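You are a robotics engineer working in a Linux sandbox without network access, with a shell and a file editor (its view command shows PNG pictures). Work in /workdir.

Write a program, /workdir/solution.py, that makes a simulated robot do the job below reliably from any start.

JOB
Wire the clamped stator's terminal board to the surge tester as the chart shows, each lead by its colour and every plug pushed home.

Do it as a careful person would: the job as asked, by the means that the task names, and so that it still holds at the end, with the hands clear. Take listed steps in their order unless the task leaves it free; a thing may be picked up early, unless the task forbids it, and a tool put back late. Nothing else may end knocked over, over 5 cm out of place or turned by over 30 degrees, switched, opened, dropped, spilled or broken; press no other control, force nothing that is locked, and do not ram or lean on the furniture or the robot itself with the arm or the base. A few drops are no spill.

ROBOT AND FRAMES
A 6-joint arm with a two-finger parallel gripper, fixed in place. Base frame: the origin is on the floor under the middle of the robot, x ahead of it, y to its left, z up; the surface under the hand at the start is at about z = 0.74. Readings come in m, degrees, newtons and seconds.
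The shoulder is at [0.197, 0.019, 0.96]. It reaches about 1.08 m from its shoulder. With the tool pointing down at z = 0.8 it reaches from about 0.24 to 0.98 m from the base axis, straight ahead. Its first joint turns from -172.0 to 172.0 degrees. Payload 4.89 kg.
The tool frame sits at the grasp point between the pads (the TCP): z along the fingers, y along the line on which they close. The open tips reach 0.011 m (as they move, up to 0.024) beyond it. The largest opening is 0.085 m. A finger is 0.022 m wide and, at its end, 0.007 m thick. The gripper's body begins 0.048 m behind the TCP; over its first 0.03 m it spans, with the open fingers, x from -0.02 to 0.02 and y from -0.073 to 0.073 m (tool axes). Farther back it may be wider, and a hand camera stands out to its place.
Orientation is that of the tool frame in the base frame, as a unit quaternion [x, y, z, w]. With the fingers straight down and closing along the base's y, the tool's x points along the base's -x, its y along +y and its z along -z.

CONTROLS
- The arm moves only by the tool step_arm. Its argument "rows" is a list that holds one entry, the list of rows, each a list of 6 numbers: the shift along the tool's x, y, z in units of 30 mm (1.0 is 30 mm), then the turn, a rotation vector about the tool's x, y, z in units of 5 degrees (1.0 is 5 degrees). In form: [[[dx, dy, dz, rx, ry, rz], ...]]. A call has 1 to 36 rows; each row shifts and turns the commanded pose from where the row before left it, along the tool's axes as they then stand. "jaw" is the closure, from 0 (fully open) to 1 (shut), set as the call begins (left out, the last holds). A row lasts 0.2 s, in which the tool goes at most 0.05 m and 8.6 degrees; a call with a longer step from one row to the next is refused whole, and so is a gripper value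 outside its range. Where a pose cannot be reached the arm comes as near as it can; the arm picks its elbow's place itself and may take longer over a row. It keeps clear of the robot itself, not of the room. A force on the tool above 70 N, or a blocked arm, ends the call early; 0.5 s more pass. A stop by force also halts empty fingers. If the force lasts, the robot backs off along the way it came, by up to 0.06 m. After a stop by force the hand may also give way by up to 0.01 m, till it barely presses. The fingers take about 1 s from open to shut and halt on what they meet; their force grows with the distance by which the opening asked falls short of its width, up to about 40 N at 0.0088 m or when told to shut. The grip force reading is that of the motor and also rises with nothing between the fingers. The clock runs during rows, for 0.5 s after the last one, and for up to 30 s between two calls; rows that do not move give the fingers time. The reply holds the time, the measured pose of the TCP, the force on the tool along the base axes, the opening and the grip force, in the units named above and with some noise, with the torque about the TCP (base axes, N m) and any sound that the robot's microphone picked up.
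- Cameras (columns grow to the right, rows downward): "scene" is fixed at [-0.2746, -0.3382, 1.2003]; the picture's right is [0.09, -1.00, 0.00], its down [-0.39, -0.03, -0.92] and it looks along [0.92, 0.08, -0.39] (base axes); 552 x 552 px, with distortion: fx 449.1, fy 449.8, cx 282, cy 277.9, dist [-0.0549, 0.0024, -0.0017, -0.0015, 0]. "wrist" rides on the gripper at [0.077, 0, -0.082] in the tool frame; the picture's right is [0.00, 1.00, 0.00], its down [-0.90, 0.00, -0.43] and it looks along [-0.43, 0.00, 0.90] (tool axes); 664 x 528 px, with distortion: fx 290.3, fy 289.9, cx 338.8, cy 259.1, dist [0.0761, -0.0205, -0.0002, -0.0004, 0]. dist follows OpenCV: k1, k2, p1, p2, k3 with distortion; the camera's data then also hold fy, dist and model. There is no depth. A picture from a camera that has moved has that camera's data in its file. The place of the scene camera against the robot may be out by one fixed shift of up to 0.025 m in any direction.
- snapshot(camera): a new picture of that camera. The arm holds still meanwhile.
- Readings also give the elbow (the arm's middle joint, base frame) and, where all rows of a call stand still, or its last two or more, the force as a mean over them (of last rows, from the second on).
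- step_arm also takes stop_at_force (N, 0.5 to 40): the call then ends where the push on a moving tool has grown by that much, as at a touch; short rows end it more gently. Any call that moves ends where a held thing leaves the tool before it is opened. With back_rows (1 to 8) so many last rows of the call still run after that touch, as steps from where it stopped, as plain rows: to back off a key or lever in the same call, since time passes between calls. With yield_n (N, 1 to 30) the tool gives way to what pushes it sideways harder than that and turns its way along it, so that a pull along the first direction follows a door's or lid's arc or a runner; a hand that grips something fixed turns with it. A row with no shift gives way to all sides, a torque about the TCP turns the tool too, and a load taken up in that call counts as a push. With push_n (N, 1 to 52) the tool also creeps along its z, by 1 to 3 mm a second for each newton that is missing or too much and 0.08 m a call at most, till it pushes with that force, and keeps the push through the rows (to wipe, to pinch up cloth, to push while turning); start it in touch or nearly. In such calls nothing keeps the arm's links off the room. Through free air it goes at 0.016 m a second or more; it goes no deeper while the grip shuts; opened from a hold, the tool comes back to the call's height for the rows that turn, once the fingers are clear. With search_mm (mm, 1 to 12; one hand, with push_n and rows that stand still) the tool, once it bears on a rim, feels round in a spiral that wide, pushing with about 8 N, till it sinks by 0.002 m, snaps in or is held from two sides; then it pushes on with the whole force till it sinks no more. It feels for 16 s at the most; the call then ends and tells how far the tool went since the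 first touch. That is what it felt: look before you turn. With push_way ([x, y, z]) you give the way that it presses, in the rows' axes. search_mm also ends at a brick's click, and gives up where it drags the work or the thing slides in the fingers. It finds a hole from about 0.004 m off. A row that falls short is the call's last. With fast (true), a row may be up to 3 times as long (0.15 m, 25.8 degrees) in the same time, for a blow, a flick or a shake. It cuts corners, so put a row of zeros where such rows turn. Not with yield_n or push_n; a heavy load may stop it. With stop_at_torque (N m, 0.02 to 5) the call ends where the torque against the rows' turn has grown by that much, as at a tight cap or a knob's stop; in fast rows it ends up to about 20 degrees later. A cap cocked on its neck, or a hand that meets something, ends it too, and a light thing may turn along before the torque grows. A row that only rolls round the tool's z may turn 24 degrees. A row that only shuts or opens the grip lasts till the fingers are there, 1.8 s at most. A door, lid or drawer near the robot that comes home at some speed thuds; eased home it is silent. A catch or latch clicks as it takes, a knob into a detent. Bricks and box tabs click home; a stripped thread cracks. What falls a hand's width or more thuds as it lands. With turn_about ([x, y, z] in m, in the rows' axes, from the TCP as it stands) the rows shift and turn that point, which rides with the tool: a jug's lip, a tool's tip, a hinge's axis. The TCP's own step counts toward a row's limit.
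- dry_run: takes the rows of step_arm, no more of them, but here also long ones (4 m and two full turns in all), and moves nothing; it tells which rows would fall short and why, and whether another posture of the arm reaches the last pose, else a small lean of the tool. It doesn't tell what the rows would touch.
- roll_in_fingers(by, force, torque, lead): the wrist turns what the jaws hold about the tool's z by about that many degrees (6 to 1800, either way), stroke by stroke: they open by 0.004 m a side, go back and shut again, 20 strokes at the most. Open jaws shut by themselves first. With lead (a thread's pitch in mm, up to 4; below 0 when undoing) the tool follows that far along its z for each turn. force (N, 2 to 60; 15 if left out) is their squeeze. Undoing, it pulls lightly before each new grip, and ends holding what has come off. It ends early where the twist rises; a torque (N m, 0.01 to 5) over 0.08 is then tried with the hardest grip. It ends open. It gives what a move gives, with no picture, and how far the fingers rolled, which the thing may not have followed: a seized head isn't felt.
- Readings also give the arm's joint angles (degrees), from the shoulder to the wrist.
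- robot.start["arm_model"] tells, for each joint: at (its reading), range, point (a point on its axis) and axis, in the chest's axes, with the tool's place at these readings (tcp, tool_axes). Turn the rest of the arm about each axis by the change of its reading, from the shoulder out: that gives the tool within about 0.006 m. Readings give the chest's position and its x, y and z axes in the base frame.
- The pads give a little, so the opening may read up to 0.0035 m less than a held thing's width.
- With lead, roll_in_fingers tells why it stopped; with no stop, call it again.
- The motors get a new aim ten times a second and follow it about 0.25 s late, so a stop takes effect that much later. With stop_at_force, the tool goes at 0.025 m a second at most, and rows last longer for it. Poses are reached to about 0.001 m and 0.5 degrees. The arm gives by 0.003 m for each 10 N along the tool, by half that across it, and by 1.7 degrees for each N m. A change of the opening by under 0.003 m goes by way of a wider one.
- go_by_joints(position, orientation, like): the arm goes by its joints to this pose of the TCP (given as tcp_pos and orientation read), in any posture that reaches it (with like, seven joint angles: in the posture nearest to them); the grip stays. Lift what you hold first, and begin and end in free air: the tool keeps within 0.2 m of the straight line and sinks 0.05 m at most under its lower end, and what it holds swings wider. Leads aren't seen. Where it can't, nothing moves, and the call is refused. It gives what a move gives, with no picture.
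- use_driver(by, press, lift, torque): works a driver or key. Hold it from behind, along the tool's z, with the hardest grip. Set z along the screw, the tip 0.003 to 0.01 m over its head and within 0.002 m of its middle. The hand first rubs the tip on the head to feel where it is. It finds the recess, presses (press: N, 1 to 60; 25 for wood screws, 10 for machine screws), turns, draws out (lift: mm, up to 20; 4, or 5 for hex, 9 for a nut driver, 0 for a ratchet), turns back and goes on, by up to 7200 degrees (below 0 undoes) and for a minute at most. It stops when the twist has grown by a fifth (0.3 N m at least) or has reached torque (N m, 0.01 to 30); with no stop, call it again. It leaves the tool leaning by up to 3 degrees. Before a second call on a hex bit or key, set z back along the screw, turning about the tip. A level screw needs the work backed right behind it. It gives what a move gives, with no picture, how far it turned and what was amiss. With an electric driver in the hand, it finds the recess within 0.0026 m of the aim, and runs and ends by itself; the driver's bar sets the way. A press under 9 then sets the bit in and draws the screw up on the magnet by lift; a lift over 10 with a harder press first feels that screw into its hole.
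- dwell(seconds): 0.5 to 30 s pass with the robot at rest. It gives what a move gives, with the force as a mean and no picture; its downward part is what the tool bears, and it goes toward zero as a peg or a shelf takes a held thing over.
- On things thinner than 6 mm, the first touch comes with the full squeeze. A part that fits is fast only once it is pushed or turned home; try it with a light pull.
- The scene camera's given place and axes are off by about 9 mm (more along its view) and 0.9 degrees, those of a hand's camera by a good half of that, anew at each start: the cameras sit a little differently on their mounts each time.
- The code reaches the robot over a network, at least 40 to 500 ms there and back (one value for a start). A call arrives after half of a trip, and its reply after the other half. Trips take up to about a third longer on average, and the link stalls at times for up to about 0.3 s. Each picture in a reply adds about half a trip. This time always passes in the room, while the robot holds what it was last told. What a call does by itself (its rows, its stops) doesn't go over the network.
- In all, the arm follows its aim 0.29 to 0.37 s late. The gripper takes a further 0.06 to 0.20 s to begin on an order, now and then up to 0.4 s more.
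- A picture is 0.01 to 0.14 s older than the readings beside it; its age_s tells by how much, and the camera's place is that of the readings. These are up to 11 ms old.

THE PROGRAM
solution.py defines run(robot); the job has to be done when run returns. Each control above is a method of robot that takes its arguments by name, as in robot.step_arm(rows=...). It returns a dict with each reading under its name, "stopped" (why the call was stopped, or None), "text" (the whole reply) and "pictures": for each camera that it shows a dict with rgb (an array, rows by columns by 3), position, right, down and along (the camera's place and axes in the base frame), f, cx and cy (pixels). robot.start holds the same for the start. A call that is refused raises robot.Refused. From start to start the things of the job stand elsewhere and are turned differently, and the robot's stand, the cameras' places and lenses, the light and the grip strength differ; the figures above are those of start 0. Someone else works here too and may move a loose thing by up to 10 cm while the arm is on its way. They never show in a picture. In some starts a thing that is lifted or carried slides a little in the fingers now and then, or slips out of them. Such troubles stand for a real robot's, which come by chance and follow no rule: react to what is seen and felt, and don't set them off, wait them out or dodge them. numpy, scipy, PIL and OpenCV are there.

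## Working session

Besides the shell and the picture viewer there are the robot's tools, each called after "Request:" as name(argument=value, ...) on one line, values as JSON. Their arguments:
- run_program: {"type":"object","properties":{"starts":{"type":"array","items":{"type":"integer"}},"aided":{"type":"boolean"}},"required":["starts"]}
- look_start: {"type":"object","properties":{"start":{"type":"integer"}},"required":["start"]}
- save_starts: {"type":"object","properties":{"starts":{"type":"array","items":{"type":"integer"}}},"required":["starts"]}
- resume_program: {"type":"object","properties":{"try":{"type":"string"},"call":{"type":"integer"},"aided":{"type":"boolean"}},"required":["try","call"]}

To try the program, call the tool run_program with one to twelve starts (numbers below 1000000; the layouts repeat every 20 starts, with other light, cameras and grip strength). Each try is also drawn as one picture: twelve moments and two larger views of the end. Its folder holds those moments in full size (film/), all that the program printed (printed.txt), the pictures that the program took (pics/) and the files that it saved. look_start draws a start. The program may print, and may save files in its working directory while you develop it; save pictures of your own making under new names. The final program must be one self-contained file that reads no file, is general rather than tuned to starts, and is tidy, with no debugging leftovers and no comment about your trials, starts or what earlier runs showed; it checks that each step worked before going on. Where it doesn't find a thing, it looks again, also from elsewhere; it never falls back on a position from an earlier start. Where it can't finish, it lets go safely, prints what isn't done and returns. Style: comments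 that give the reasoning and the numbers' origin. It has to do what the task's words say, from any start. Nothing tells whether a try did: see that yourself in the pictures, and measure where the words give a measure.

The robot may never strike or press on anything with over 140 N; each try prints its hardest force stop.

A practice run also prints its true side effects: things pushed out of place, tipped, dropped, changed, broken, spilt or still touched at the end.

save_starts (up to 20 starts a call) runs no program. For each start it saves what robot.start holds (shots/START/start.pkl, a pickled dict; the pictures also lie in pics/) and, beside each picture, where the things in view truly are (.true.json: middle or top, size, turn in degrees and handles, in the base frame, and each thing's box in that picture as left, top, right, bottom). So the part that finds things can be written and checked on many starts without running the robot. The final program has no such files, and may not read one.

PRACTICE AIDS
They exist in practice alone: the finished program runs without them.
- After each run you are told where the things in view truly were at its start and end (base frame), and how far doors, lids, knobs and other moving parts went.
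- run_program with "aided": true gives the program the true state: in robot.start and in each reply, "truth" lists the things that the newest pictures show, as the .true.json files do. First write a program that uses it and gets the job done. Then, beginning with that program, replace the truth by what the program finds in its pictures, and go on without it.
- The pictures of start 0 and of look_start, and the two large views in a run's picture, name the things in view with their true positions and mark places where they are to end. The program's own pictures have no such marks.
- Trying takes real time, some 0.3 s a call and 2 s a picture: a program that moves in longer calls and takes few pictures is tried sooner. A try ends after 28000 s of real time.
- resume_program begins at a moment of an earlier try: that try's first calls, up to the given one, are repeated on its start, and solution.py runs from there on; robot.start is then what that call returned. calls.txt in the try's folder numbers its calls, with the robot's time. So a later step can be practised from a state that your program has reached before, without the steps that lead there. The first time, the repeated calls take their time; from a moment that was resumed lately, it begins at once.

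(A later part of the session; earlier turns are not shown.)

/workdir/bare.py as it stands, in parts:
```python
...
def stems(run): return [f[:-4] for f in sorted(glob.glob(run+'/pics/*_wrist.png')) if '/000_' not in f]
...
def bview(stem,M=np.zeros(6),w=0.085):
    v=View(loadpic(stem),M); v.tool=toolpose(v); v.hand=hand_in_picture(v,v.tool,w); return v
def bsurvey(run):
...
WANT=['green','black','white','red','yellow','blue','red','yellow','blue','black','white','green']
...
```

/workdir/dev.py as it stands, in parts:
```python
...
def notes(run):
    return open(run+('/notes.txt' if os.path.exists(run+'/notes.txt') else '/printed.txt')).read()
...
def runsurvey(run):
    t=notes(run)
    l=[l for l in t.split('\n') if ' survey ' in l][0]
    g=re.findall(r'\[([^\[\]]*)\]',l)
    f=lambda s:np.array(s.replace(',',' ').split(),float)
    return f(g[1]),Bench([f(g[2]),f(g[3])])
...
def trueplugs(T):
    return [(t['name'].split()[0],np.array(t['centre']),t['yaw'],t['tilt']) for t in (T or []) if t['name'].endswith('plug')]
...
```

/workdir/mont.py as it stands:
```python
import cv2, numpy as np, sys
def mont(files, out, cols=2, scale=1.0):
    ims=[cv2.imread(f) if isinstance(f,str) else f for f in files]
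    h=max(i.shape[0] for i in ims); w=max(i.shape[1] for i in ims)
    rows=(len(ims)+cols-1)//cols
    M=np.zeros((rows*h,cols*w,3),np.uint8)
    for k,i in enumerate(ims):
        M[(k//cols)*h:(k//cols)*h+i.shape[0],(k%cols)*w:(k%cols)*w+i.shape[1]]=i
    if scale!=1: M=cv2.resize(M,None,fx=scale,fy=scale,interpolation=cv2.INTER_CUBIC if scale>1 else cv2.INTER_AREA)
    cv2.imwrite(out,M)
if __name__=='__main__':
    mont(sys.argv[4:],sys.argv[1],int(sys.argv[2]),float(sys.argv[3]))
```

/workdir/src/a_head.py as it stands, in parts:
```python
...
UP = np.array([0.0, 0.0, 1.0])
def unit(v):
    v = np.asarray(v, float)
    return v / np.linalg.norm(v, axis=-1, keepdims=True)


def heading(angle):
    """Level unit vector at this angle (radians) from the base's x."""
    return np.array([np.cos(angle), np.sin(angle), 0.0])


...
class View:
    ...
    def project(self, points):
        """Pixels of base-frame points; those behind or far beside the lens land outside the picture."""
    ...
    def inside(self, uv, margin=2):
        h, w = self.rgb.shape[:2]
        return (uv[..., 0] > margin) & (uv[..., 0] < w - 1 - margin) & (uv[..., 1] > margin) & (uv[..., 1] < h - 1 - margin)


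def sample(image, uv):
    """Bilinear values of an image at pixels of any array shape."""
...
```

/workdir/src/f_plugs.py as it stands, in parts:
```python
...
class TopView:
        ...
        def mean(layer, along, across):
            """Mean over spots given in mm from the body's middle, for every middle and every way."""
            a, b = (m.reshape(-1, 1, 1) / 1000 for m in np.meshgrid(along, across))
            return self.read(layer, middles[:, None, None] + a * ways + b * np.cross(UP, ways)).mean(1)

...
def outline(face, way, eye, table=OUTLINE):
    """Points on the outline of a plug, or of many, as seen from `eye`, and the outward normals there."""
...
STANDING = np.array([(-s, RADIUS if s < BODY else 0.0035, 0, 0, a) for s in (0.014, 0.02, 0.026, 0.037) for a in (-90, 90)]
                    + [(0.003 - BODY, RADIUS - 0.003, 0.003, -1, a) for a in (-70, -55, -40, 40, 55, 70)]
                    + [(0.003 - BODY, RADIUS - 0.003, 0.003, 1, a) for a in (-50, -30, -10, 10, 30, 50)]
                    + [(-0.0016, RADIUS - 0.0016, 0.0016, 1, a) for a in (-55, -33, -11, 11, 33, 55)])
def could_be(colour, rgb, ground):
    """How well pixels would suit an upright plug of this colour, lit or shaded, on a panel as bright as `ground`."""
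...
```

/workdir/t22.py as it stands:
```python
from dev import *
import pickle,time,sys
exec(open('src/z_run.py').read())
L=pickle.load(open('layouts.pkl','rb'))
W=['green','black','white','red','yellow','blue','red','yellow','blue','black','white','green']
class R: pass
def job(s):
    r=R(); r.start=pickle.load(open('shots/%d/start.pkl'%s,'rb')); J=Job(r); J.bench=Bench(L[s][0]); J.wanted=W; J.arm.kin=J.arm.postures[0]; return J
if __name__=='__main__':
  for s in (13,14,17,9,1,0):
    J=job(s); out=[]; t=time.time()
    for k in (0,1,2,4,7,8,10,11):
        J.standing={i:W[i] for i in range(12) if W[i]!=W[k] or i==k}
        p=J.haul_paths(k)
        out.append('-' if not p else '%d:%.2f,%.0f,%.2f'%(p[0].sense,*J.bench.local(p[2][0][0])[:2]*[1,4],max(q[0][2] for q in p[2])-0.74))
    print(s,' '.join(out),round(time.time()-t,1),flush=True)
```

View /workdir/v/a.png

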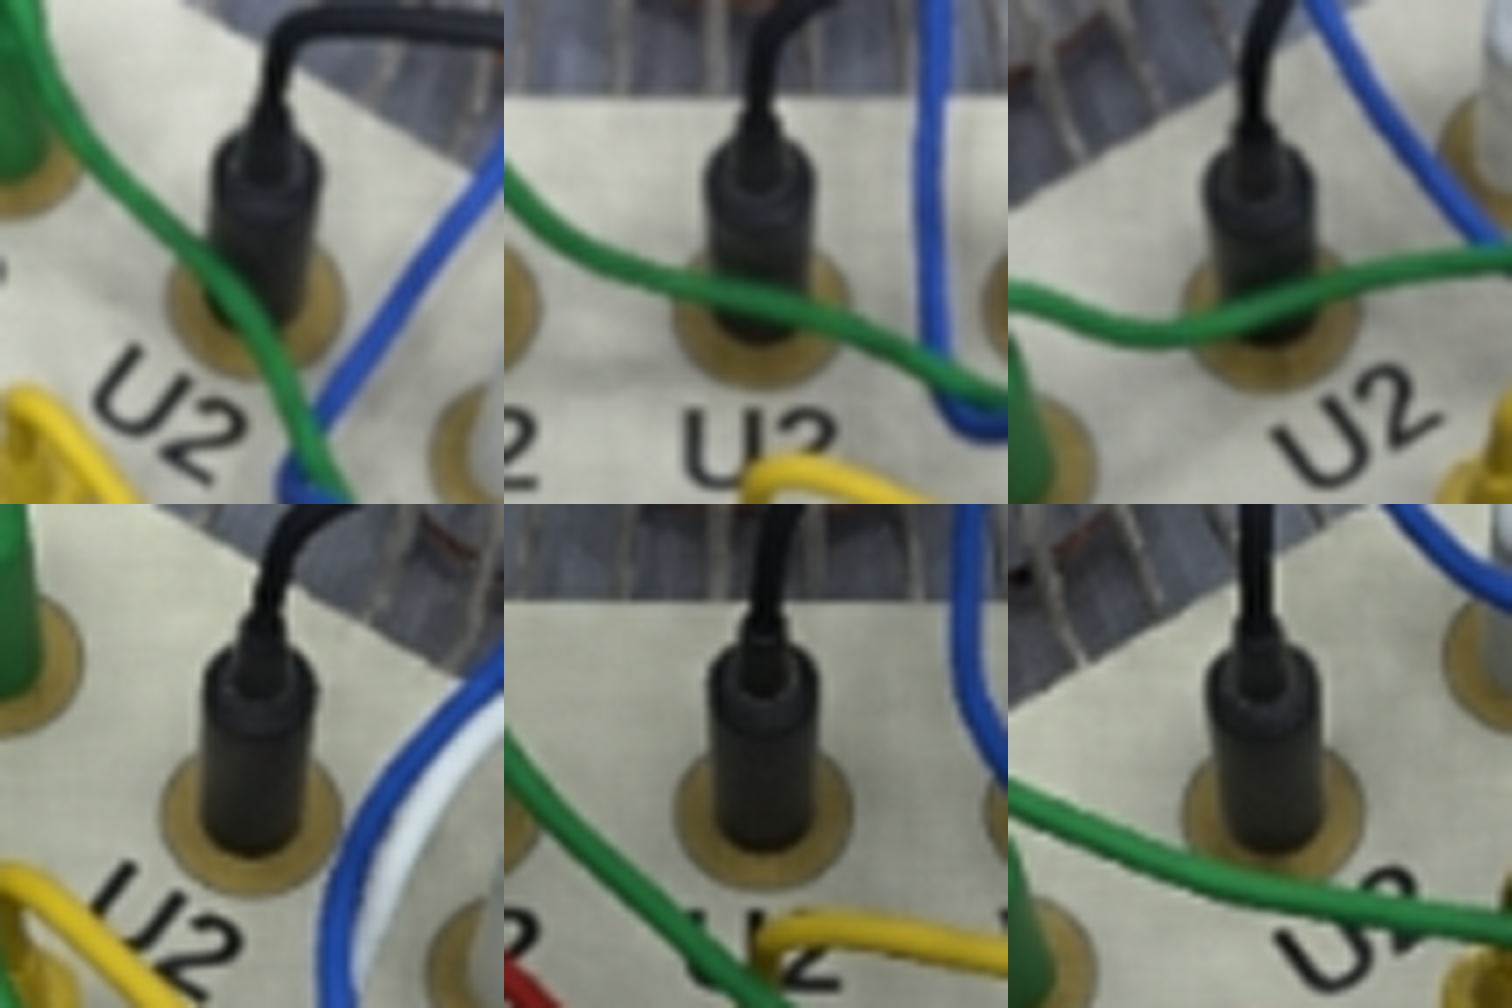

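```bash
cd /workdir && cat > t64.py <<'E'
from bare import *
def prof(views, socket, colour, heights):
    faces, scores, weights = socket + heights[:, None] * UP, [], []
    for view in views:
        points, normals = outline(faces, 0 * faces - UP, view.pos, STANDING)
        uv = view.project(points)
        out = unit(view.project(points + 0.001 * normals) - uv + 1e-9)
        pairs = [(sample(view.tones, uv + 0.7 * step), sample(view.tones, uv - 0.7 * step)) for step in (out, out[..., ::-1] * [1, -1])]
        across, along = (((a - b) ** 2).sum(-1) / ((a + b).sum(-1) + 180) ** 2 for a, b in pairs)
        panel = sample(view.rgb, view.project(socket + 0.02 * np.array([heading(a) for a in np.linspace(0, 6.2, 24)])))
        own = could_be(colour, sample(view.rgb, uv - 1.5 * out), np.percentile(panel.mean(1), 70) + 1)
        e=np.sqrt(np.maximum(across-along,0))*own
        scores.append(e/(e.max(0)+0.02))
        ray, free = view.pos - socket, np.all(view.inside(uv) & (sample(view.hand, uv) == 0))
        weights.append(free * np.linalg.norm(ray[:2]) / (ray @ ray) * (own[:, :6].mean() + 0.05) + 1e-9)
    return np.average(scores, axis=0, weights=weights)
H=np.arange(-0.002,0.00401,0.0001)
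A=[];names=[]
for run in sorted(glob.glob('runs/03[01]_start*')):
    M,b=bsurvey(run); V=[bview(s,M) for s in stems(run)[-6:]]
    P=[prof(V,b.sockets[k],WANT[k],H) for k in range(12)]
    A.append([[H[p[:,sl].mean(1).argmax()]*1000 for p in P] for sl in (slice(8,14),slice(14,20),slice(20,26),slice(8,26))]); names.append(run[-3:])
A=np.array(A); pickle.dump((names,A),open('hts.pkl','wb'))
np.set_printoptions(precision=1,formatter={'float':lambda x:'%5.1f'%x})
for j in (0,2,3):
    print(j,'med',np.median(A[:,j],0))
    for n,a in zip(names,A[:,j]): print(n,a)
E
python3 t64.py
```

```text
0 med [ -0.7  -0.7   0.1  -0.9  -0.8  -1.3  -0.8  -0.6  -0.7  -0.8   0.1  -0.6]
220 [ -1.4  -2.0   0.1  -0.9  -1.3  -1.8  -2.0  -0.8  -1.0  -1.9  -0.1  -1.9]
221 [ -0.6  -0.8  -0.6  -1.2  -0.8  -0.6  -0.5  -0.2  -0.3  -1.0   3.7  -0.3]
222 [ -0.7  -0.1   0.9  -0.7   0.1  -0.8  -0.6  -1.6  -0.9  -0.5   0.8  -0.5]
223 [ -0.6  -1.6   0.4  -0.9  -0.2  -1.4  -0.8  -0.7  -0.7  -1.1  -1.8  -0.6]
224 [ -0.5  -0.7   0.8  -0.8  -0.7  -1.0  -0.1  -0.6  -1.0  -0.4   0.4  -0.3]
225 [ -0.9  -0.6   0.1  -0.2  -1.6  -1.5  -1.1  -1.1  -0.5  -1.3   0.4  -0.9]
226 [ -0.7  -0.9  -1.0  -1.0  -0.8  -1.6  -0.8  -0.9  -0.7  -1.0  -0.8  -0.6]
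227 [ -0.7   0.2   0.1  -0.9  -0.9  -0.9  -0.9  -0.8  -0.4  -0.3   0.3  -0.5]
228 [  0.0  -0.6   0.9  -1.2  -0.3  -1.3  -0.8  -0.4  -0.7  -0.5   0.5  -1.0]
229 [ -1.4  -0.5   0.0  -1.6  -2.0  -1.7  -1.0  -1.5  -0.8  -1.7   1.0  -1.5]
230 [ -1.1  -1.2  -0.6  -1.2  -1.9  -1.4  -1.3  -1.0  -0.8  -0.7   0.2  -0.7]
231 [ -0.7   0.0   0.2  -0.5  -2.0  -1.1  -0.5  -0.6  -0.2  -0.8   0.3  -0.3]
232 [ -0.7  -0.1  -0.5  -1.3  -0.6  -1.9  -1.5  -1.3  -1.0  -1.8   0.1  -1.7]
233 [ -1.4  -0.7   4.0  -0.9  -0.4  -0.6  -0.6  -0.2   0.5  -0.8  -1.9  -0.4]
234 [  0.0  -0.1   0.8  -0.6   0.3  -0.1  -0.6  -0.4   0.6  -0.2  -0.6  -0.2]
235 [ -1.1  -0.6  -1.0  -1.0  -0.8  -1.0  -0.4  -0.8  -0.7  -1.1  -2.0  -0.7]
236 [ -1.0   1.1   0.0  -1.6  -1.2  -2.0  -1.2  -0.8  -1.2  -2.0   0.0  -1.2]
237 [ -0.4  -1.7  -0.1  -1.4  -1.9  -2.0  -1.7  -1.4  -1.3  -0.7  -1.9  -2.0]
238 [ -1.1  -1.0   0.1  -0.6  -0.7  -0.5  -0.8  -0.6  -0.7  -0.4   0.4  -0.9]
239 [ -0.2  -1.2  -0.1  -1.3  -0.7  -1.7  -0.5  -0.3  -0.7  -1.6   0.3  -1.0]
253 [ -0.8  -1.3   0.5  -0.6  -1.1   0.0  -0.9  -0.6  -0.7  -0.8  -0.1  -0.3]
254 [  0.8   0.0   0.5  -1.0   0.6  -0.3  -0.6  -0.2  -0.4  -0.8   0.0  -0.5]
257 [ -0.8  -1.7   0.8  -2.0  -1.3  -2.0  -1.3  -0.4  -1.2  -1.8   0.1  -2.0]
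258 [ -1.0  -1.1   0.0  -0.9  -0.7  -1.5  -1.0  -0.2  -0.5  -0.8   0.1  -0.6]
2 med [  0.7   1.6   0.4   0.4   1.0   1.5  -0.4  -0.5  -0.5   0.2  -0.8  -0.4]
220 [  0.3   1.2  -0.2   0.8   1.1   1.6  -0.3  -0.2  -0.3  -0.5  -2.0  -0.5]
221 [  0.3   1.2   0.3   0.3   0.6   0.7  -0.5  -0.5  -0.4   2.2  -0.1  -0.2]
222 [  1.0   1.9   0.5   0.8   0.8   4.0  -0.9  -1.2  -1.2  -2.0  -0.8  -0.4]
223 [  1.0   1.1   0.5   0.6   1.6   0.6  -0.5  -0.1  -0.2  -0.3  -1.4  -0.5]
224 [  0.6   0.8   0.2   0.4   0.3   0.6  -0.1   0.2  -0.8  -2.0  -2.0  -0.2]
225 [  0.7   2.0   0.4   1.4   0.8   0.7  -0.2  -0.5  -0.4  -0.7  -0.7  -0.7]
226 [  0.6   1.6  -0.1   0.5   0.7   0.9  -0.2  -0.6  -0.7  -1.1  -2.0  -0.6]
227 [  0.5   1.9   0.3   0.4   0.5   1.1  -0.4  -0.1  -0.6   0.7  -0.4  -0.2]
228 [  1.4   1.8   1.2   0.3   1.5   1.3   0.0  -0.4  -0.4   0.7  -0.7  -0.4]
229 [  0.7   1.2   0.1   0.8   1.3   2.1  -0.3  -0.6  -0.4   0.9  -1.3  -0.1]
230 [  0.4   1.6   0.4   0.4   0.0   0.5  -0.4  -0.8  -0.6  -0.2  -0.9  -0.4]
231 [  0.7   1.6   0.4   0.2   0.5   1.8  -0.3  -0.4  -1.0   0.4  -2.0  -0.2]
232 [  0.6   1.2   0.0   0.7   1.1   0.5  -1.1  -1.0  -0.9   2.4  -1.6  -1.2]
233 [  0.8   4.0   0.8   0.8   1.5   4.0   0.1  -0.5   0.0  -1.6  -0.4  -0.1]
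234 [  0.9   1.9   1.1   0.4   2.2   2.1  -0.1  -0.3  -1.1  -2.0   0.2  -0.1]
235 [  0.7   2.4   0.2   0.2   0.8   1.1  -0.4  -0.5  -0.3  -0.1  -0.8  -0.3]
236 [  0.8   4.0   0.1   0.1   0.8   2.1  -0.7  -1.0  -0.5  -1.2  -0.4  -1.8]
237 [  1.1   0.9  -0.1   0.7   0.7   3.7  -0.6  -0.5  -0.7   0.5  -1.5  -0.7]
238 [  0.5   1.1   0.5   0.5   1.4   2.5  -0.8  -0.7  -0.6   3.8  -0.7  -0.5]
239 [  1.2   0.9   0.8   0.3   0.2   3.3  -0.1  -1.7  -0.4   0.6  -1.3  -0.8]
253 [  0.1   1.4   0.8   0.1   4.0   2.5  -0.4  -0.4  -0.4   2.1  -1.1  -0.1]
254 [  1.6   1.7   0.7   0.7   1.4   1.2   0.1  -0.3  -0.3   0.7   0.0  -0.5]
257 [  0.7   1.3  -0.1   0.2   1.1   1.7  -0.9  -0.8  -0.9   2.6  -2.0  -1.2]
258 [  0.1   1.5   0.6   0.3   1.9   0.7  -0.4  -0.6  -0.7  -0.9  -0.4  -0.5]
3 med [  0.2   0.7   1.1   0.0   0.2   0.2  -0.0   0.0  -0.2  -0.2   0.5  -0.3]
220 [ -0.7   1.0   1.1   0.1   0.1   0.1  -0.3   0.0  -0.2  -0.9   0.2   0.8]
221 [  0.1   0.1   1.3  -0.5   0.0   0.0   0.0   0.7   0.4   0.0   1.5   0.0]
222 [  0.3   1.6   1.2   0.4   1.5   1.2  -0.6  -0.5  -0.7  -2.0   0.9  -0.4]
223 [  0.2  -1.1   1.1   0.0   0.2   0.2   0.1  -0.1   0.1  -0.9   0.5  -0.5]
224 [  0.3   0.3   1.4  -0.1   0.2   0.2   0.1   0.3  -0.4   0.0   0.4   0.1]
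225 [ -0.5   1.0   0.9   1.0   0.3   0.1  -0.1  -0.5   0.1  -0.8   0.7  -0.5]
226 [  0.3   0.6   0.5   0.1   0.3  -0.1  -0.1   0.2  -0.3  -0.8  -0.8  -0.3]
227 [  0.0   1.1   0.4  -0.3  -0.1   0.2   0.0   0.1   0.0   0.2   0.5  -0.2]
228 [  0.8   0.8   1.1  -0.2   0.5   0.5   0.4  -0.1   0.0   0.3  -0.5  -0.6]
229 [ -0.3   0.2   0.7   0.0   0.0   0.5   0.0  -0.2  -0.2  -0.4   1.0  -0.4]
230 [  0.0   0.8   1.0   0.2  -0.9  -0.1   0.0  -0.2  -0.5  -0.7   1.0  -0.2]
231 [  0.2   1.0   1.0   0.1  -0.7   0.1  -0.1   0.2   0.3   0.3   0.9   0.0]
232 [ -0.1   0.6   0.8  -0.3  -0.2  -0.4  -0.4  -0.5  -0.7  -1.0  -1.6  -1.2]
233 [  0.0   0.4   1.6   0.6   1.1   3.0   0.4  -0.4   0.6  -0.1   0.9  -0.1]
234 [  0.7   1.4   1.2   0.1   1.5   1.5   0.0  -0.1   0.7  -0.2   1.3   0.1]
235 [ -0.4   1.7   1.1  -0.3   0.1   0.2   0.2   0.0  -0.2  -0.2  -0.9   0.0]
236 [  0.0   4.0   1.1  -0.4   0.2   0.2  -0.4   0.0  -0.7   4.0   1.2  -0.8]
237 [  0.7  -0.2   0.8   0.0   0.0  -1.3  -0.4  -0.7  -0.4  -2.0  -1.8  -1.7]
238 [  0.2  -0.1   1.0  -0.2  -0.3  -0.1  -0.5   0.1  -0.2   0.3  -1.3  -0.5]
239 [  0.7   0.6   1.5  -0.2   0.2   0.0   0.1   0.3   0.0  -1.1   0.2  -0.4]
253 [  0.0   0.5   1.2   0.1  -0.8   1.2   0.0   0.1  -0.3   0.2   3.8   0.0]
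254 [  1.4   1.4   1.0   0.6   1.3   0.6  -0.2   0.3  -0.2  -0.2   0.4  -0.1]
257 [  0.5  -1.4   1.0  -0.4   0.2  -0.4  -0.4   0.2  -0.6   0.5  -1.3  -1.1]
258 [  0.0   0.8   1.1   0.0  -0.2   0.3  -0.2   0.0   0.0  -0.6   0.2  -0.5]
```

```bash
cd /workdir && cat lg.py | head -30; for r in 021_start45 021_start46 021_start51 021_start55 023_start117 023_start119; do echo $r; python3 - <<E
from dev import *
L=notes('runs/$r').split('\n')
i=[k for k,l in enumerate(L) if '== black 1 ' in l][-1]
for l in L[i:i+22]:
    if 'seen' in l or 'home?' in l: break
    print('  ',l[:150])
E
done
```

```text
from dev import *
run,a,b_=sys.argv[1],int(sys.argv[2]),int(sys.argv[3])
M,b=runsurvey('runs/'+run)
for l in open('runs/'+run+'/log.jsonl'):
    r=json.loads(l)
    if a<=r['call']<=b_:
        if r['name']=='snapshot': print(r['call'],'pic',r['pic']); continue
        R=Rot.from_quat(r['orientation']).as_matrix()
        print(r['call'],r['time_s'],r.get('nrows'),np.round(b.local(r['tcp_pos']),3),'z',np.round(b.frame@R[:,2],2),'F',np.round(b.frame@r['wrist_force'],1),'w',r['width'],{k:round(v,2) if isinstance(v,float) else v for k,v in r['kw'].items()},(r['stopped'] or '')[:40],r.get('heard',''))
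021_start45
   [371 p67 t1250.3] == black 1 connect 1 0
   [371 p67 t1250.3] plan -1 35.0 -10.0 [-0.037  -0.3744  0.0074]
   [374 p68 t1260.2] near 1.0 [-0.2236 -0.4944  0.4666] 0.0213
   [377 p68 t1267.0] grip 0.0149 [ 0.14 -0.11  0.02]
   [382 p70 t1297.9] held [0.0062 0.     0.037 ] [0.5683 0.     0.8228] -1.1459 0.0 -0.2
   [385 p70 t1307.4]   ~ stopped in row 9: the force on the tool changed by as much a []
   [385 p70 t1307.4] in [0. 0. 0.] [-0.7891  0.5135  9.2995] [ 0.1 -0.4 -1.1]
   [386 p70 t1310.6]   ~  ['heard: snap']
   [386 p70 t1310.6] home [0.3    0.4    0.0995] [-0.38  0.09 13.25] 1
   [388 p70 t1313.4] flat 0.0 [ 0.27 -0.06 -2.7 ]
   [395 p71 t1332.3] view 0 0 0.35 [-0.0919  0.0049  0.312 ] [-0.1099  0.0005  0.2017]
   [397 p72 t1335.0] view 0.093 0 0.8 [-0.1265  0.0978  0.3017] [-0.1295  0.0935  0.1901]
   [399 p73 t1338.2] view 0.093 -0.6 0.8 [-0.0982  0.1666  0.2956] [-0.1035  0.1653  0.1842]
   [401 p74 t1343.8] view 0.093 0.6 0.8 [-0.1085  0.0236  0.2991] [-0.1089  0.0181  0.1874]
   [403 p75 t1347.9] view 0.093 -1.3 0.8 [-0.1148  0.1492  0.2956] [-0.1195  0.1461  0.184 ]
   [405 p76 t1351.5] view -0.093 0 0.8 [-0.123  -0.0864  0.2974] [-0.126  -0.0902  0.1859]
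   [407 p77 t1354.8] view -0.093 -0.6 0.8 [-0.103  -0.0191  0.2981] [-0.1079 -0.0208  0.1864]
   [409 p78 t1359.8] view -0.093 0.6 0.8 [-0.1083 -0.1603  0.2978] [-0.1083 -0.1663  0.1862]
   [411 p79 t1363.2] view -0.093 1.3 0.8 [-0.1013 -0.2565  0.2462] [-0.0814 -0.2312  0.1389]
   [411 p79 t1363.2] end
   
021_start46
   [290 p57 t984.1] == black 1 connect 1 0
   [290 p57 t984.1] plan -1 35.0 -10.0 [ 0.0587 -0.3468  0.0072]
   [295 p58 t1000.8] near 1.0 [-0.0008 -0.1511  0.6199] 0.0142
   [298 p58 t1007.4] grip 0.0148 [ 0.07 -0.13 -0.13]
   [303 p60 t1040.1] held [0.0059 0.     0.0369] [0.5684 0.     0.8227] 4.5837 -0.4 0.0
   [306 p60 t1049.3]   ~ stopped in row 7: the force on the tool changed by as much a []
   [306 p60 t1049.3] stick 10.63
   [307 p60 t1050.9] in [0. 0. 0.] [-0.1928 -0.446   8.63  ] [-1.26 -2.34  7.11]
   [308 p60 t1053.7]   ~  ['heard: snap']
   [308 p60 t1053.7] home [-0.3   0.2   1.73] [-1.69 -3.13 18.13] 1
   [309 p60 t1055.2] flat 0.1 [-0.49 -3.43 -0.98]
   [316 p61 t1074.9] view 0 0 0.35 [-0.0924  0.0042  0.3213] [-0.1106 -0.0005  0.2034]
   [318 p62 t1077.6] view 0.093 0 0.8 [-0.1278  0.0986  0.3049] [-0.1297  0.0931  0.1856]
   [320 p63 t1080.9] view 0.093 -0.6 0.8 [-0.102   0.1689  0.3052] [-0.1062  0.1659  0.1858]
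   [322 p64 t1086.2] view 0.093 0.6 0.8 [-0.1075  0.025   0.3056] [-0.1068  0.0204  0.1864]
   [324 p65 t1090.4] view 0.093 -1.3 0.8 [-0.1132  0.1501  0.3054] [-0.1168  0.146   0.1863]
   [326 p66 t1093.8] view -0.093 0 0.8 [-0.1264 -0.088   0.306 ] [-0.1285 -0.0929  0.1867]
   [328 p67 t1097.0] view -0.093 -0.6 0.8 [-0.1027 -0.0181  0.3045] [-0.1067 -0.0203  0.1853]
   [330 p68 t1102.1] view -0.093 0.6 0.8 [-0.1065 -0.1607  0.3057] [-0.1059 -0.1662  0.1865]
   [334 p69 t1108.1] view -0.093 1.3 0.8 [-0.0931 -0.2412  0.2734] [-0.0774 -0.2243  0.1567]
   [334 p69 t1108.1] end
   
021_start51
   [360 p71 t1204.7] == black 1 connect 1 0
   [360 p71 t1204.7] plan -1 40.0 -10.0 [ 0.0816 -0.3403  0.0072]
   [363 p72 t1213.9] near 1.0 [-0.7993 -0.5527  0.3975] -0.0005
   [366 p72 t1220.9] grip 0.0146 [ 0.03 -0.02  0.12]
   [371 p74 t1254.4] held [0.0072 0.     0.0369] [0.6455 0.     0.7637] -6.3025 -0.6 0.1
   [374 p74 t1264.1]   ~ stopped in row 8: the force on the tool changed by as much a []
   [374 p74 t1264.1] in [0. 0. 0.] [-0.7232 -0.5249 10.4179] [ 0.8 -0.6  2.3]
   [375 p74 t1267.6]   ~  ['heard: snap']
   [375 p74 t1267.6] home [ 0.3     0.9    -1.0821] [-0.11 -1.06 15.49] 1
   [377 p74 t1270.5] flat 0.0 [ 0.54 -3.46 -1.03]
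   [380 p74 t1275.2]   ~ stopped in row 2: the force on the tool changed by as much a []
   [384 p75 t1289.9] view 0 0 0.35 [-0.089  -0.0056  0.3135] [-0.1107  0.0001  0.2031]
   [386 p76 t1292.6] view 0.093 0 0.8 [-0.1218  0.087   0.2982] [-0.1284  0.0929  0.1856]
   [388 p77 t1296.3] view 0.093 -0.6 0.8 [-0.1048  0.1577  0.2992] [-0.1075  0.1654  0.1865]
   [390 p78 t1301.8] view 0.093 0.6 0.8 [-0.0982  0.0187  0.2985] [-0.1062  0.0198  0.186 ]
   [392 p79 t1306.0] view 0.093 -1.3 0.8 [-0.1128  0.1393  0.2987] [-0.1165  0.1469  0.1861]
   [394 p80 t1309.8] view -0.093 0 0.8 [-0.1229 -0.0985  0.2992] [-0.1295 -0.0926  0.1868]
   [396 p81 t1313.2] view -0.093 -0.6 0.8 [-0.1044 -0.028   0.2977] [-0.107  -0.0203  0.1853]
   [398 p82 t1318.6] view -0.093 0.6 0.8 [-0.0981 -0.1673  0.2983] [-0.1069 -0.1655  0.1856]
   [400 p83 t1322.3] view -0.093 1.3 0.8 [-0.0916 -0.26    0.2512] [-0.0818 -0.2329  0.1419]
   [400 p83 t1322.3] end
   
021_start55
   [507 p100 t1805.2] == black 1 connect 1 0
   [507 p100 t1805.2] plan -1 35.0 -10.0 [-0.0454 -0.3936  0.0072]
   [510 p101 t1814.1] near 0.9697 [ 0.1556 -0.2312  0.2108] 0.0071
   [513 p101 t1821.0] grip 0.0151 [ 0.02 -0.05  0.11]
   [518 p103 t1852.2] held [ 0.0063 -0.      0.0375] [0.574  0.     0.8189] -2.2918 -0.7 -0.2
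   [521 p103 t1861.3]   ~ stopped in row 8: the force on the tool changed by as much a []
   [521 p103 t1861.3] stick 11.1172
   [522 p103 t1863.3] in [0. 0. 0.] [-0.981   0.2816  6.6172] [-3.68 -0.93  5.14]
   [523 p103 t1866.2]   ~  ['heard: snap']
   [523 p103 t1866.2] home [ 0.      0.     -0.4828] [-3.83 -1.78 16.34] 1
   [525 p103 t1869.0] flat -0.1 [-2.97 -2.43  0.35]
   [532 p104 t1887.8] view 0 0 0.35 [-0.091  -0.0015  0.3153] [-0.1094  0.0002  0.2023]
   [534 p105 t1890.4] view 0.093 0 0.8 [-0.1264  0.0915  0.3014] [-0.1297  0.0937  0.1868]
   [536 p106 t1893.2] view 0.093 -0.6 0.8 [-0.1186  0.1345  0.3009] [-0.1206  0.1369  0.1862]
   [538 p107 t1897.0] view 0.093 0.6 0.8 [-0.1043  0.0196  0.3018] [-0.1078  0.0195  0.1872]
   [540 p108 t1900.2] view 0.093 -1.3 0.8 [-0.1262  0.0882  0.3004] [-0.1297  0.0903  0.1861]
   [542 p109 t1903.3] view -0.093 0 0.8 [-0.1243 -0.0925  0.3011] [-0.1273 -0.0915  0.1863]
   [544 p110 t1906.5] view -0.093 -0.6 0.8 [-0.1073 -0.0235  0.3017] [-0.1082 -0.0206  0.1872]
   [546 p111 t1913.3] view -0.093 0.6 0.8 [-0.0816 -0.2691  0.2478] [-0.0695 -0.2386  0.1379]
   [548 p112 t1916.0] view -0.093 1.3 0.8 [-0.0947 -0.2605  0.2537] [-0.0806 -0.2319  0.1439]
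   [548 p112 t1916.0] end
   
023_start117
   [384 p77 t1195.4] == black 1 connect 1 0
   [384 p77 t1195.4] plan -1 30.0 -10.0 [ 0.0325 -0.3374  0.0073]
   [387 p78 t1204.0] near 1.0 [-0.4565  0.2091  0.1966] 0.0047
   [390 p78 t1210.2] grip 0.0146 [-0.14  0.04 -0.31]
   [395 p80 t1241.4] held [0.0025 0.     0.0399] [0.4973 0.     0.8676] -1.1459 -0.7 -0.1
   [398 p80 t1250.2]   ~ stopped in row 9: the force on the tool changed by as much a []
   [398 p80 t1250.2] in [ 0. -0.  0.] [0.3607 0.8538 8.8919] [ 0.5  0.4 -1.2]
   [399 p80 t1253.2]   ~  ['heard: snap']
   [399 p80 t1253.2] home [ 0.4     0.3    -0.0081] [-0.51 -0.47 12.11] 1
   [400 p80 t1254.5] flat 0.1 [-2.93  0.86 -2.11]
023_start119
   [357 p71 t1081.7] == black 1 connect 1 0
   [357 p71 t1081.7] plan -1 35.0 -10.0 [-0.0366 -0.3725  0.0075]
   [360 p72 t1090.9] near 0.9091 [-0.4497 -1.0329  0.2394] 0.0138
   [363 p72 t1097.6] grip 0.0153 [-0.06  0.13  0.38]
   [368 p74 t1128.0] held [0.0061 0.     0.0365] [0.5727 0.     0.8198] 0.573 -0.0 -0.7
   [371 p74 t1136.4]   ~ stopped in row 7: the force on the tool changed by as much a []
   [371 p74 t1136.4] in [0. 0. 0.] [-0.4832 -0.7085 13.7995] [-0.6  0.5  1.9]
   [372 p74 t1138.4]   ~ stopped in row 7: the force on the tool changed by as much a []
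   [372 p74 t1138.4] in [-0.1641  1.1059 -0.    ] [-1.3832  0.9915 16.2995] [0.4 0.6 1.1]
   [373 p74 t1140.3]   ~ stopped in row 6: the force on the tool changed by as much a []
   [373 p74 t1140.3] in [ 0.6964 -0.1227  0.    ] [-0.2832  0.2915 15.5995] [-0.9 -0.9  1.3]
   [374 p74 t1142.3]   ~ stopped in row 7: the force on the tool changed by as much a []
   [374 p74 t1142.3] in [ 1.27   -0.9418  0.    ] [ 1.2168 -0.2085 15.9995] [ 0.5 -0.1  1.2]
   [375 p74 t1144.3]   ~ stopped in row 7: the force on the tool changed by as much a []
   [375 p74 t1144.3] in [ 1.4341 -2.0478  0.    ] [ 1.4168 -3.1085 16.0995] [ 0.6 -0.3  1.6]
   [376 p74 t1146.3]   ~ stopped in row 7: the force on the tool changed by as much a []
   [376 p74 t1146.3] in [-0.0414  1.8023 -0.    ] [-0.3832  3.1915 15.8995] [-0.6  0.1  1.2]
   [377 p74 t1148.4]   ~ stopped in row 7: the force on the tool changed by as much a []
   [377 p74 t1148.4] in [ 1.1473 -1.6382  0.    ] [ 0.8168 -2.9085 15.9995] [-0.3 -0.2  1.1]
   [378 p74 t1150.4]   ~ stopped in row 7: the force on the tool changed by as much a []
   [378 p74 t1150.4] in [ 0.655   1.6796 -0.    ] [ 1.0168  2.1915 15.8995] [-0.4 -0.1  0.5]
   [379 p74 t1152.5]   ~ stopped in row 7: the force on the tool changed by as much a []
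```

```bash
cd /workdir && python3 lg.py 021_start45 386 394; python3 lg.py 021_start46 308 315; python3 lg.py 021_start51 375 383; python3 lg.py 021_start55 523 531; python3 lg.py 023_start117 399 406; cat > t65.py <<'E'
from dev import *
# all withdraws: force after opening, backing, rising; and z of plug after
out=[]
for run in sorted(glob.glob('runs/02[0-9]_*')):
    if not os.path.exists(run+'/log.jsonl'): continue
    try: M,b=runsurvey(run)
    except Exception: continue
    R=[json.loads(l) for l in open(run+'/log.jsonl')]
    for i,r in enumerate(R):
        if 'snap' in str(r.get('heard','')) and 'tcp_pos' in r:
            k=np.linalg.norm(b.sockets-(np.array(r['tcp_pos'])+Rot.from_quat(r['orientation']).apply([0.004,0,0.038])),axis=1).argmin()
            z=None
            for q in R[i:]:
                if q['name']=='snapshot':
                    zz=[p[2] for c,p,_,_ in trueplugs(q.get('truth')) if np.linalg.norm(p[:2]-b.sockets[k][:2])<0.005]
                    if zz: z=zz[0]; break
            if z and z<0.797: out.append((k,round(z*1000)-790))
from collections import Counter
print(sorted(Counter(out).items()))
E
python3 t65.py
```

```text
386 1310.6 12 [0.009 0.096 0.074] z [ 0.57 -0.1  -0.82] F [-0.6 -0.8 12.7] w 0.0149 {}  snap
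387 1312.0 3 [0.01  0.096 0.074] z [ 0.57 -0.1  -0.82] F [0.7 0.7 0.5] w 0.0149 {}  
388 1313.4 3 [0.01  0.096 0.074] z [ 0.56 -0.1  -0.82] F [-0.5  0.1 -3.7] w 0.0149 {}  
389 1314.5 1 [0.009 0.096 0.074] z [ 0.57 -0.1  -0.82] F [ 2.  -1.7 -0.7] w 0.0149 {}  
390 1315.9 1 [0.009 0.096 0.075] z [ 0.57 -0.1  -0.82] F [-0.4  0.9  1.2] w 0.0243 {'jaw': 0.72}  
391 1319.4 6 [-0.024  0.102  0.124] z [ 0.57 -0.1  -0.82] F [-0.   0.1  0.2] w 0.0243 {'stop_at_force': 4}  
392 1324.2 5 [-0.023  0.103  0.222] z [ 0.57 -0.1  -0.82] F [-0.3 -0.1  0.2] w 0.0243 {'stop_at_force': 4}  
393 1330.2 25 [-0.156  0.     0.271] z [ 0.47 -0.   -0.88] F [ 0.2 -0.4 -1. ] w 0.085 {'jaw': 0.0}  
394 1332.3 6 [-0.11   0.001  0.202] z [ 0.56 -0.   -0.83] F [-0.6  0.1  0.2] w 0.085 {'jaw': 0.0}  
308 1053.7 10 [0.009 0.095 0.074] z [ 0.63 -0.12 -0.77] F [-0.1 -2.6 18.3] w 0.0148 {}  snap
309 1055.2 3 [0.009 0.095 0.074] z [ 0.62 -0.11 -0.77] F [ 2.5 -2.  -1.5] w 0.0148 {}  
310 1056.2 1 [0.009 0.095 0.074] z [ 0.63 -0.11 -0.77] F [ 2.7 -2.7 -1.2] w 0.0148 {}  
311 1058.5 1 [0.009 0.095 0.075] z [ 0.62 -0.11 -0.78] F [-0.6 -0.5  2.8] w 0.0236 {'jaw': 0.72}  
312 1061.9 6 [-0.03   0.102  0.121] z [ 0.63 -0.1  -0.77] F [ 0.   0.1 -0.3] w 0.0236 {'stop_at_force': 4}  
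313 1066.8 5 [-0.03   0.101  0.219] z [ 0.63 -0.1  -0.77] F [-0.1 -0.8  0. ] w 0.0236 {'stop_at_force': 4}  
314 1072.8 25 [-0.158  0.     0.268] z [ 0.48  0.   -0.88] F [-0.4  0.1 -0.2] w 0.085 {'jaw': 0.0}  
315 1074.9 6 [-0.111 -0.     0.203] z [ 0.56 -0.   -0.83] F [-0.2  0.4  0. ] w 0.085 {'jaw': 0.0}  
375 1267.6 13 [0.007 0.096 0.072] z [ 0.64 -0.12 -0.76] F [ 0.8 -1.8 15.8] w 0.0147 {}  snap
376 1269.1 3 [0.007 0.096 0.072] z [ 0.64 -0.12 -0.76] F [ 2.9 -1.2  1.6] w 0.0147 {}  
377 1270.5 3 [0.007 0.096 0.072] z [ 0.64 -0.12 -0.76] F [ 2.1 -1.3 -1. ] w 0.0147 {}  
378 1271.6 1 [0.007 0.096 0.072] z [ 0.64 -0.12 -0.76] F [ 3.5 -1.9  1.2] w 0.0147 {}  
379 1273.3 1 [0.007 0.097 0.073] z [ 0.64 -0.12 -0.76] F [0.1 0.6 2.2] w 0.0241 {'jaw': 0.72}  
380 1275.2 6 [-0.004  0.098  0.085] z [ 0.64 -0.12 -0.76] F [ 2.8 -0.8 -1.1] w 0.0243 {'stop_at_force': 4} stopped in row 2: the force on the tool  
381 1281.6 6 [-0.004  0.1    0.22 ] z [ 0.64 -0.12 -0.76] F [-0.6 -0.6 -0.5] w 0.0243 {'stop_at_force': 4}  
382 1287.6 25 [-0.155  0.002  0.272] z [ 0.47  0.   -0.88] F [-0.4 -0.3 -0.6] w 0.0853 {'jaw': 0.0}  
383 1289.9 6 [-0.111  0.     0.203] z [ 0.56 -0.   -0.83] F [0.7 1.  0.6] w 0.0853 {'jaw': 0.0}  
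523 1866.2 10 [0.009 0.096 0.074] z [ 0.57 -0.11 -0.81] F [-1.3 -4.2 15.3] w 0.0151 {}  snap
524 1867.6 3 [0.009 0.095 0.074] z [ 0.57 -0.1  -0.81] F [ 0.8 -4.5  2.9] w 0.0151 {}  
525 1869.0 3 [0.009 0.095 0.074] z [ 0.57 -0.1  -0.82] F [-0.9 -3.5 -0.9] w 0.0151 {}  
526 1870.0 1 [0.009 0.095 0.074] z [ 0.57 -0.1  -0.82] F [-0.1 -1.3  3.3] w 0.0151 {}  
527 1871.4 1 [0.008 0.096 0.075] z [ 0.57 -0.09 -0.82] F [-0.5 -1.2  3.9] w 0.0233 {'jaw': 0.72}  
528 1874.9 6 [-0.024  0.101  0.122] z [ 0.57 -0.1  -0.82] F [0.5 0.2 0.2] w 0.0235 {'stop_at_force': 4}  
529 1879.7 5 [-0.024  0.103  0.218] z [ 0.57 -0.1  -0.82] F [ 0.2  0.1 -0.3] w 0.0235 {'stop_at_force': 4}  
530 1885.7 25 [-0.156 -0.001  0.269] z [ 0.48 -0.   -0.88] F [-0.4  0.5  0.3] w 0.0847 {'jaw': 0.0}  
531 1887.8 6 [-0.109  0.     0.202] z [ 0.56  0.   -0.83] F [ 0.9 -0.2  1.1] w 0.0847 {'jaw': 0.0}  
399 1253.2 12 [0.008 0.097 0.076] z [ 0.5  -0.08 -0.86] F [ 0.5 -0.9 12.8] w 0.0146 {}  snap
400 1254.5 3 [0.008 0.097 0.076] z [ 0.5  -0.09 -0.86] F [-1.1 -4.  -2.4] w 0.0146 {}  
401 1255.4 1 [0.008 0.097 0.076] z [ 0.5  -0.08 -0.86] F [-1.  -1.  -2.3] w 0.0146 {}  
402 1257.1 1 [0.008 0.098 0.078] z [ 0.5  -0.09 -0.86] F [ 0.1 -1.2  0.9] w 0.0237 {'jaw': 0.72}  
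403 1260.3 6 [-0.022  0.102  0.128] z [ 0.5  -0.09 -0.86] F [-0.8  1.   0.6] w 0.0237 {'stop_at_force': 4}  
404 1264.8 5 [-0.021  0.103  0.219] z [ 0.5  -0.09 -0.86] F [-0.4 -0.3  0.4] w 0.0237 {'stop_at_force': 4}  
405 1270.3 23 [-0.106  0.018  0.185] z [ 0.55  0.38 -0.75] F [1.1 0.3 0.4] w 0.0853 {'jaw': 0.0}  
406 pic 81
[((np.int64(0), 3), 5), ((np.int64(1), 3), 18), ((np.int64(1), 4), 7), ((np.int64(2), 3), 33), ((np.int64(2), 4), 1), ((np.int64(3), 3), 27), ((np.int64(4), 3), 25), ((np.int64(4), 4), 1), ((np.int64(5), 3), 53), ((np.int64(6), 3), 27), ((np.int64(6), 4), 1), ((np.int64(7), 3), 40), ((np.int64(7), 4), 1), ((np.int64(8), 3), 26), ((np.int64(8), 4), 2), ((np.int64(9), 3), 26), ((np.int64(9), 4), 1), ((np.int64(10), 3), 25), ((np.int64(11), 3), 13), ((np.int64(11), 4), 1)]
```

```bash
cd /workdir && cat t58.py; cat > t66.py <<'E'
from dev import *
for run in sorted(glob.glob('runs/0[12][0-9]_*')):
    try: L=notes(run).split('\n')
    except Exception: continue
    for i,l in enumerate(L):
        if ' grip ' in l and 0.01535<float(l.split(' grip ')[1].split()[0])<0.0163:
            way=[x for x in L[:i] if '==' in x]
            nxt=[]
            for x in L[i+1:]:
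                if '==' in x: break
                if any(k in x for k in ('trouble',' held ',' flat ','lean')): nxt.append(x.split('] ',1)[1][:60] if 'held' not in x else 'held '+' '.join(x.split()[-3:]))
            print(run[5:],l.split('] ',1)[1],'|',way[-1].split('==')[1] if way else '','|',nxt[:3])
E
python3 t66.py
```

```text
from t22 import *
from multiprocessing import Pool
class C:
    def clutter(s,p,r,but=None): return np.zeros(len(p))
class S: plugs=[];doubtful=[];cables=C()
def one(s):
    J=job(s); out=[]; t=time.time(); b=J.bench
    for k in range(6,12):
        J.standing={i:W[i] for i in range(12) if W[i]!=W[k] or i==k}
        for tg in (k,W.index(W[k])):
            side=np.sign(b.local(b.sockets[tg])[1]); l=J.landing('red',S,b.at(0.1,0.33*side))
            p=J.haul_plan(k,tg,l)
            if p: break
        out.append('--' if not p else '%d:%+d'%(tg,p[0].sense))
    return '%2d '%s+' '.join(out)+' %.0f'%(time.time()-t)
for r in Pool(2).imap(one,(9,10,13,14,17,18)): print(r,flush=True)
013_start10 grip 0.0154 [ 0.15  0.08 -0.13] |  blue 8 connect 1 0 | ['held -0.573 -0.7 0.3']
013_start13 grip 0.0155 [0.25 1.09 3.37] |  blue 8 connect 1 0 | ['held -2.2918 5.7 -0.8', 'held -1.1459 -0.6 -3.8']
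013_start14 grip 0.0155 [1.52 0.21 3.97] |  black 1 connect 1 0 | ['held -5.1566 -1.1 -0.3']
013_start16 grip 0.0157 [-2.07  0.69  2.9 ] |  black black haul 0 2 | []
015_start11 grip 0.0154 [1.34 0.15 4.  ] |  yellow 4 connect 1 0 | ['held -0.573 4.4 1.7']
015_start11 grip 0.0154 [-0.28  0.33  1.07] |  red 6 connect 1 0 | ['held -1.1459 5.6 -0.7']
016_start34 grip 0.0154 [0.02 2.19 1.65] |  white 2 connect 1 9 | ['held 22.3454 2.8 -0.5', 'trouble the plug has slid in the fingers']
016_start36 grip 0.0157 [0.01 0.06 0.38] |  green 11 move_plug 2 0 | ['held -13.178 15.2 1.5', 'trouble the plug gave way in the fingers instead of going in']
017_start24 grip 0.0157 [-0.18 -0.06  0.58] |  yellow 7 move_plug 2 0 | ['held 8.0214 -6.0 0.6', 'trouble the plug has slid in the fingers']
017_start30 grip 0.0157 [-0.2   0.01  0.34] |  yellow 4 move_plug 1 0 | ['lean 40.0 -10.0 [-0.4534  0.7927 -0.4677]', 'trouble the fingers closed to 6.7 mm, not on what they were ']
017_start57 grip 0.0154 [0.43 0.2  0.23] |  black 9 move_plug 2 0 | ['lean 30.0 -50.0 [ 0.0314 -0.9323  0.044 ]', 'trouble the fingers closed to 12.1 mm, not on what they were']
017_start57 grip 0.0157 [ 0.21 -0.14  0.57] |  black 9 move_plug 2 1 | ['lean 30.0 -50.0 [-0.7012 -0.453  -0.056 ]', 'held -2.2918 0.9 0.2', 'held -1.7189 0.6 0.8']
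017_start57 grip 0.0156 [0.08 0.   0.29] |  black 1 move_plug 1 0 | ['lean 35.0 -10.0 [ 0.0974  0.2717 -0.2062]', 'held -2.2918 -1.0 -0.1', 'flat 0.0 [ 0.71 -0.88 -0.74]']
020_start18 grip 0.0155 [0.6  0.   3.18] |  white 10 move_plug 1 0 | ['held -42.3989 -1.6 0.1', 'held the command []', 'trouble the plug has slid in the fingers']
021_start45 grip 0.0155 [-1.33 -0.27  5.36] |  blue 8 connect 1 0 | ['held -14.8969 7.6 1.8', 'held -4.5837 -1.0 1.3', 'trouble the plug gave way in the fingers instead of going in']
023_start117 grip 0.0161 [ 0.19 -0.04  0.29] |  black 9 move_plug 2 0 | ['lean 30.0 -50.0 [ 0.1397 -1.378  -0.2443]', 'held 6.8755 -1.0 0.9', 'held -1.7189 1.2 0.9']
023_start119 grip 0.0158 [-0.28  0.09  0.69] |  white 2 move_plug 1 1 | ['lean 35.0 70.0 [0.5043 0.7074 0.0215]', 'trouble the fingers closed to 7.1 mm, not on what they were ']
023_start119 grip 0.0159 [-0.17  0.31  0.71] |  yellow 4 move_plug 1 0 | ['lean 30.0 -10.0 [ 0.2082 -0.9743 -0.3282]', 'trouble the fingers closed to 12.5 mm, not on what they were']
023_start121 grip 0.0157 [0.   0.   0.43] |  blue 5 move_plug 1 2 | ['lean 30.0 50.0 [-0.1512  0.314  -0.9991]', 'held -13.751 6.2 -2.8', 'trouble the plug gave way in the fingers instead of going in']
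023_start121 grip 0.0155 [-0.34 -0.09  0.95] |  blue 5 move_plug 1 2 | ['held -13.751 6.2 -2.8', 'trouble the plug gave way in the fingers instead of going in']
023_start121 grip 0.0156 [0.03 0.02 0.22] |  white 2 move_plug 2 1 | ['lean 35.0 70.0 [-0.0742 -0.6436  0.4506]', 'trouble the fingers closed to 7.3 mm, not on what they were ']
023_start121 grip 0.0157 [-0.25 -0.05  0.46] |  white 10 move_plug 1 0 | ['lean 35.0 50.0 [ 0.1049  0.1996 -0.1494]', 'held 26.3561 -6.7 -1.3', 'trouble the plug has slid in the fingers']
029_start130 grip 0.0156 [-4.8  -0.65  4.15] |  black 1 haul 0 0 | ['trouble the plug slipped out of the fingers', 'trouble no loose black plug was seen', 'trouble no loose black plug was seen']
029_start133 grip 0.0155 [-0.61 -0.41  2.97] |  white 10 haul 0 0 | ['held -0.573 0.3 -0.6', 'flat 0.1 [-2.58 -0.71  0.4 ]']
029_start133 grip 0.0154 [-0.05 -0.15 -0.1 ] |  black 9 move_plug 2 1 | ['held 0.0 -0.7 0.1', 'flat 0.1 [ 0.63 -2.87 -2.92]']
```

```bash
cd /workdir && cat t22.py; cat sub.py; cat build.sh; cat exp16_tail.py
```

```text
from dev import *
import pickle,time,sys
exec(open('src/z_run.py').read())
L=pickle.load(open('layouts.pkl','rb'))
W=['green','black','white','red','yellow','blue','red','yellow','blue','black','white','green']
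class R: pass
def job(s):
    r=R(); r.start=pickle.load(open('shots/%d/start.pkl'%s,'rb')); J=Job(r); J.bench=Bench(L[s][0]); J.wanted=W; J.arm.kin=J.arm.postures[0]; return J
if __name__=='__main__':
  for s in (13,14,17,9,1,0):
    J=job(s); out=[]; t=time.time()
    for k in (0,1,2,4,7,8,10,11):
        J.standing={i:W[i] for i in range(12) if W[i]!=W[k] or i==k}
        p=J.haul_paths(k)
        out.append('-' if not p else '%d:%.2f,%.0f,%.2f'%(p[0].sense,*J.bench.local(p[2][0][0])[:2]*[1,4],max(q[0][2] for q in p[2])-0.74))
    print(s,' '.join(out),round(time.time()-t,1),flush=True)
def sub(f,a,b):
    f='src/'+f; t=open(f).read(); assert t.count(a)==1,(f,t.count(a),a); open(f,'w').write(t.replace(a,b))
#!/bin/bash
# build.sh [experiment]: development build of solution.py
cd /workdir
if [ -n "$1" ]; then cat src/[a-y]_*.py $1 devwrap.py > solution.py; else cat src/[a-z]_*.py devwrap.py > solution.py; fi
python3 -m py_compile solution.py

_work=Job.work_on
_done=set()
def throw(self,plug,sight):
    b=self.bench; mate=b.local(b.sockets[self.sockets_with(plug.colour)[0]])
    for _,kin,turn,tilt in self.steep_grips(plug.middle,plug.way,SHALLOW,ROUND_PLUG,sight.others(plug),(-15,0,15,30)):
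        pose_for=lambda p: steep_pose(p.middle,bearing(p.way)+turn,tilt,SHALLOW)
        for dv,dy in product((0.1,0.16,0.04,-0.05),(0,0.7,-0.7)):
            laid=Plug(plug.colour,b.at(-0.245,mate[1]+dv*np.sign(mate[1]),0.02),heading(bearing(plug.way)+dy))
            path=self.hop(pose_for(plug),pose_for(laid),kin)
            if path:
                self.grip_plug(plug,kin,pose_for); self.carry(path); self.let_go(); note('INJECT thrown',plug.colour); return True
def work_on(self,colour,sight):
    n=len(self.standing)//2
    if self.sockets_with(colour) and colour not in _done and n in (0,2,4,5) and sight:
        _done.add(colour)
        P=[p for p in sight.plugs if p.colour==colour]
        if n!=4 and P and throw(self,P[0],sight): return
        note('INJECT haul',colour); sight=None
    _work(self,colour,sight)
Job.work_on=work_on
```

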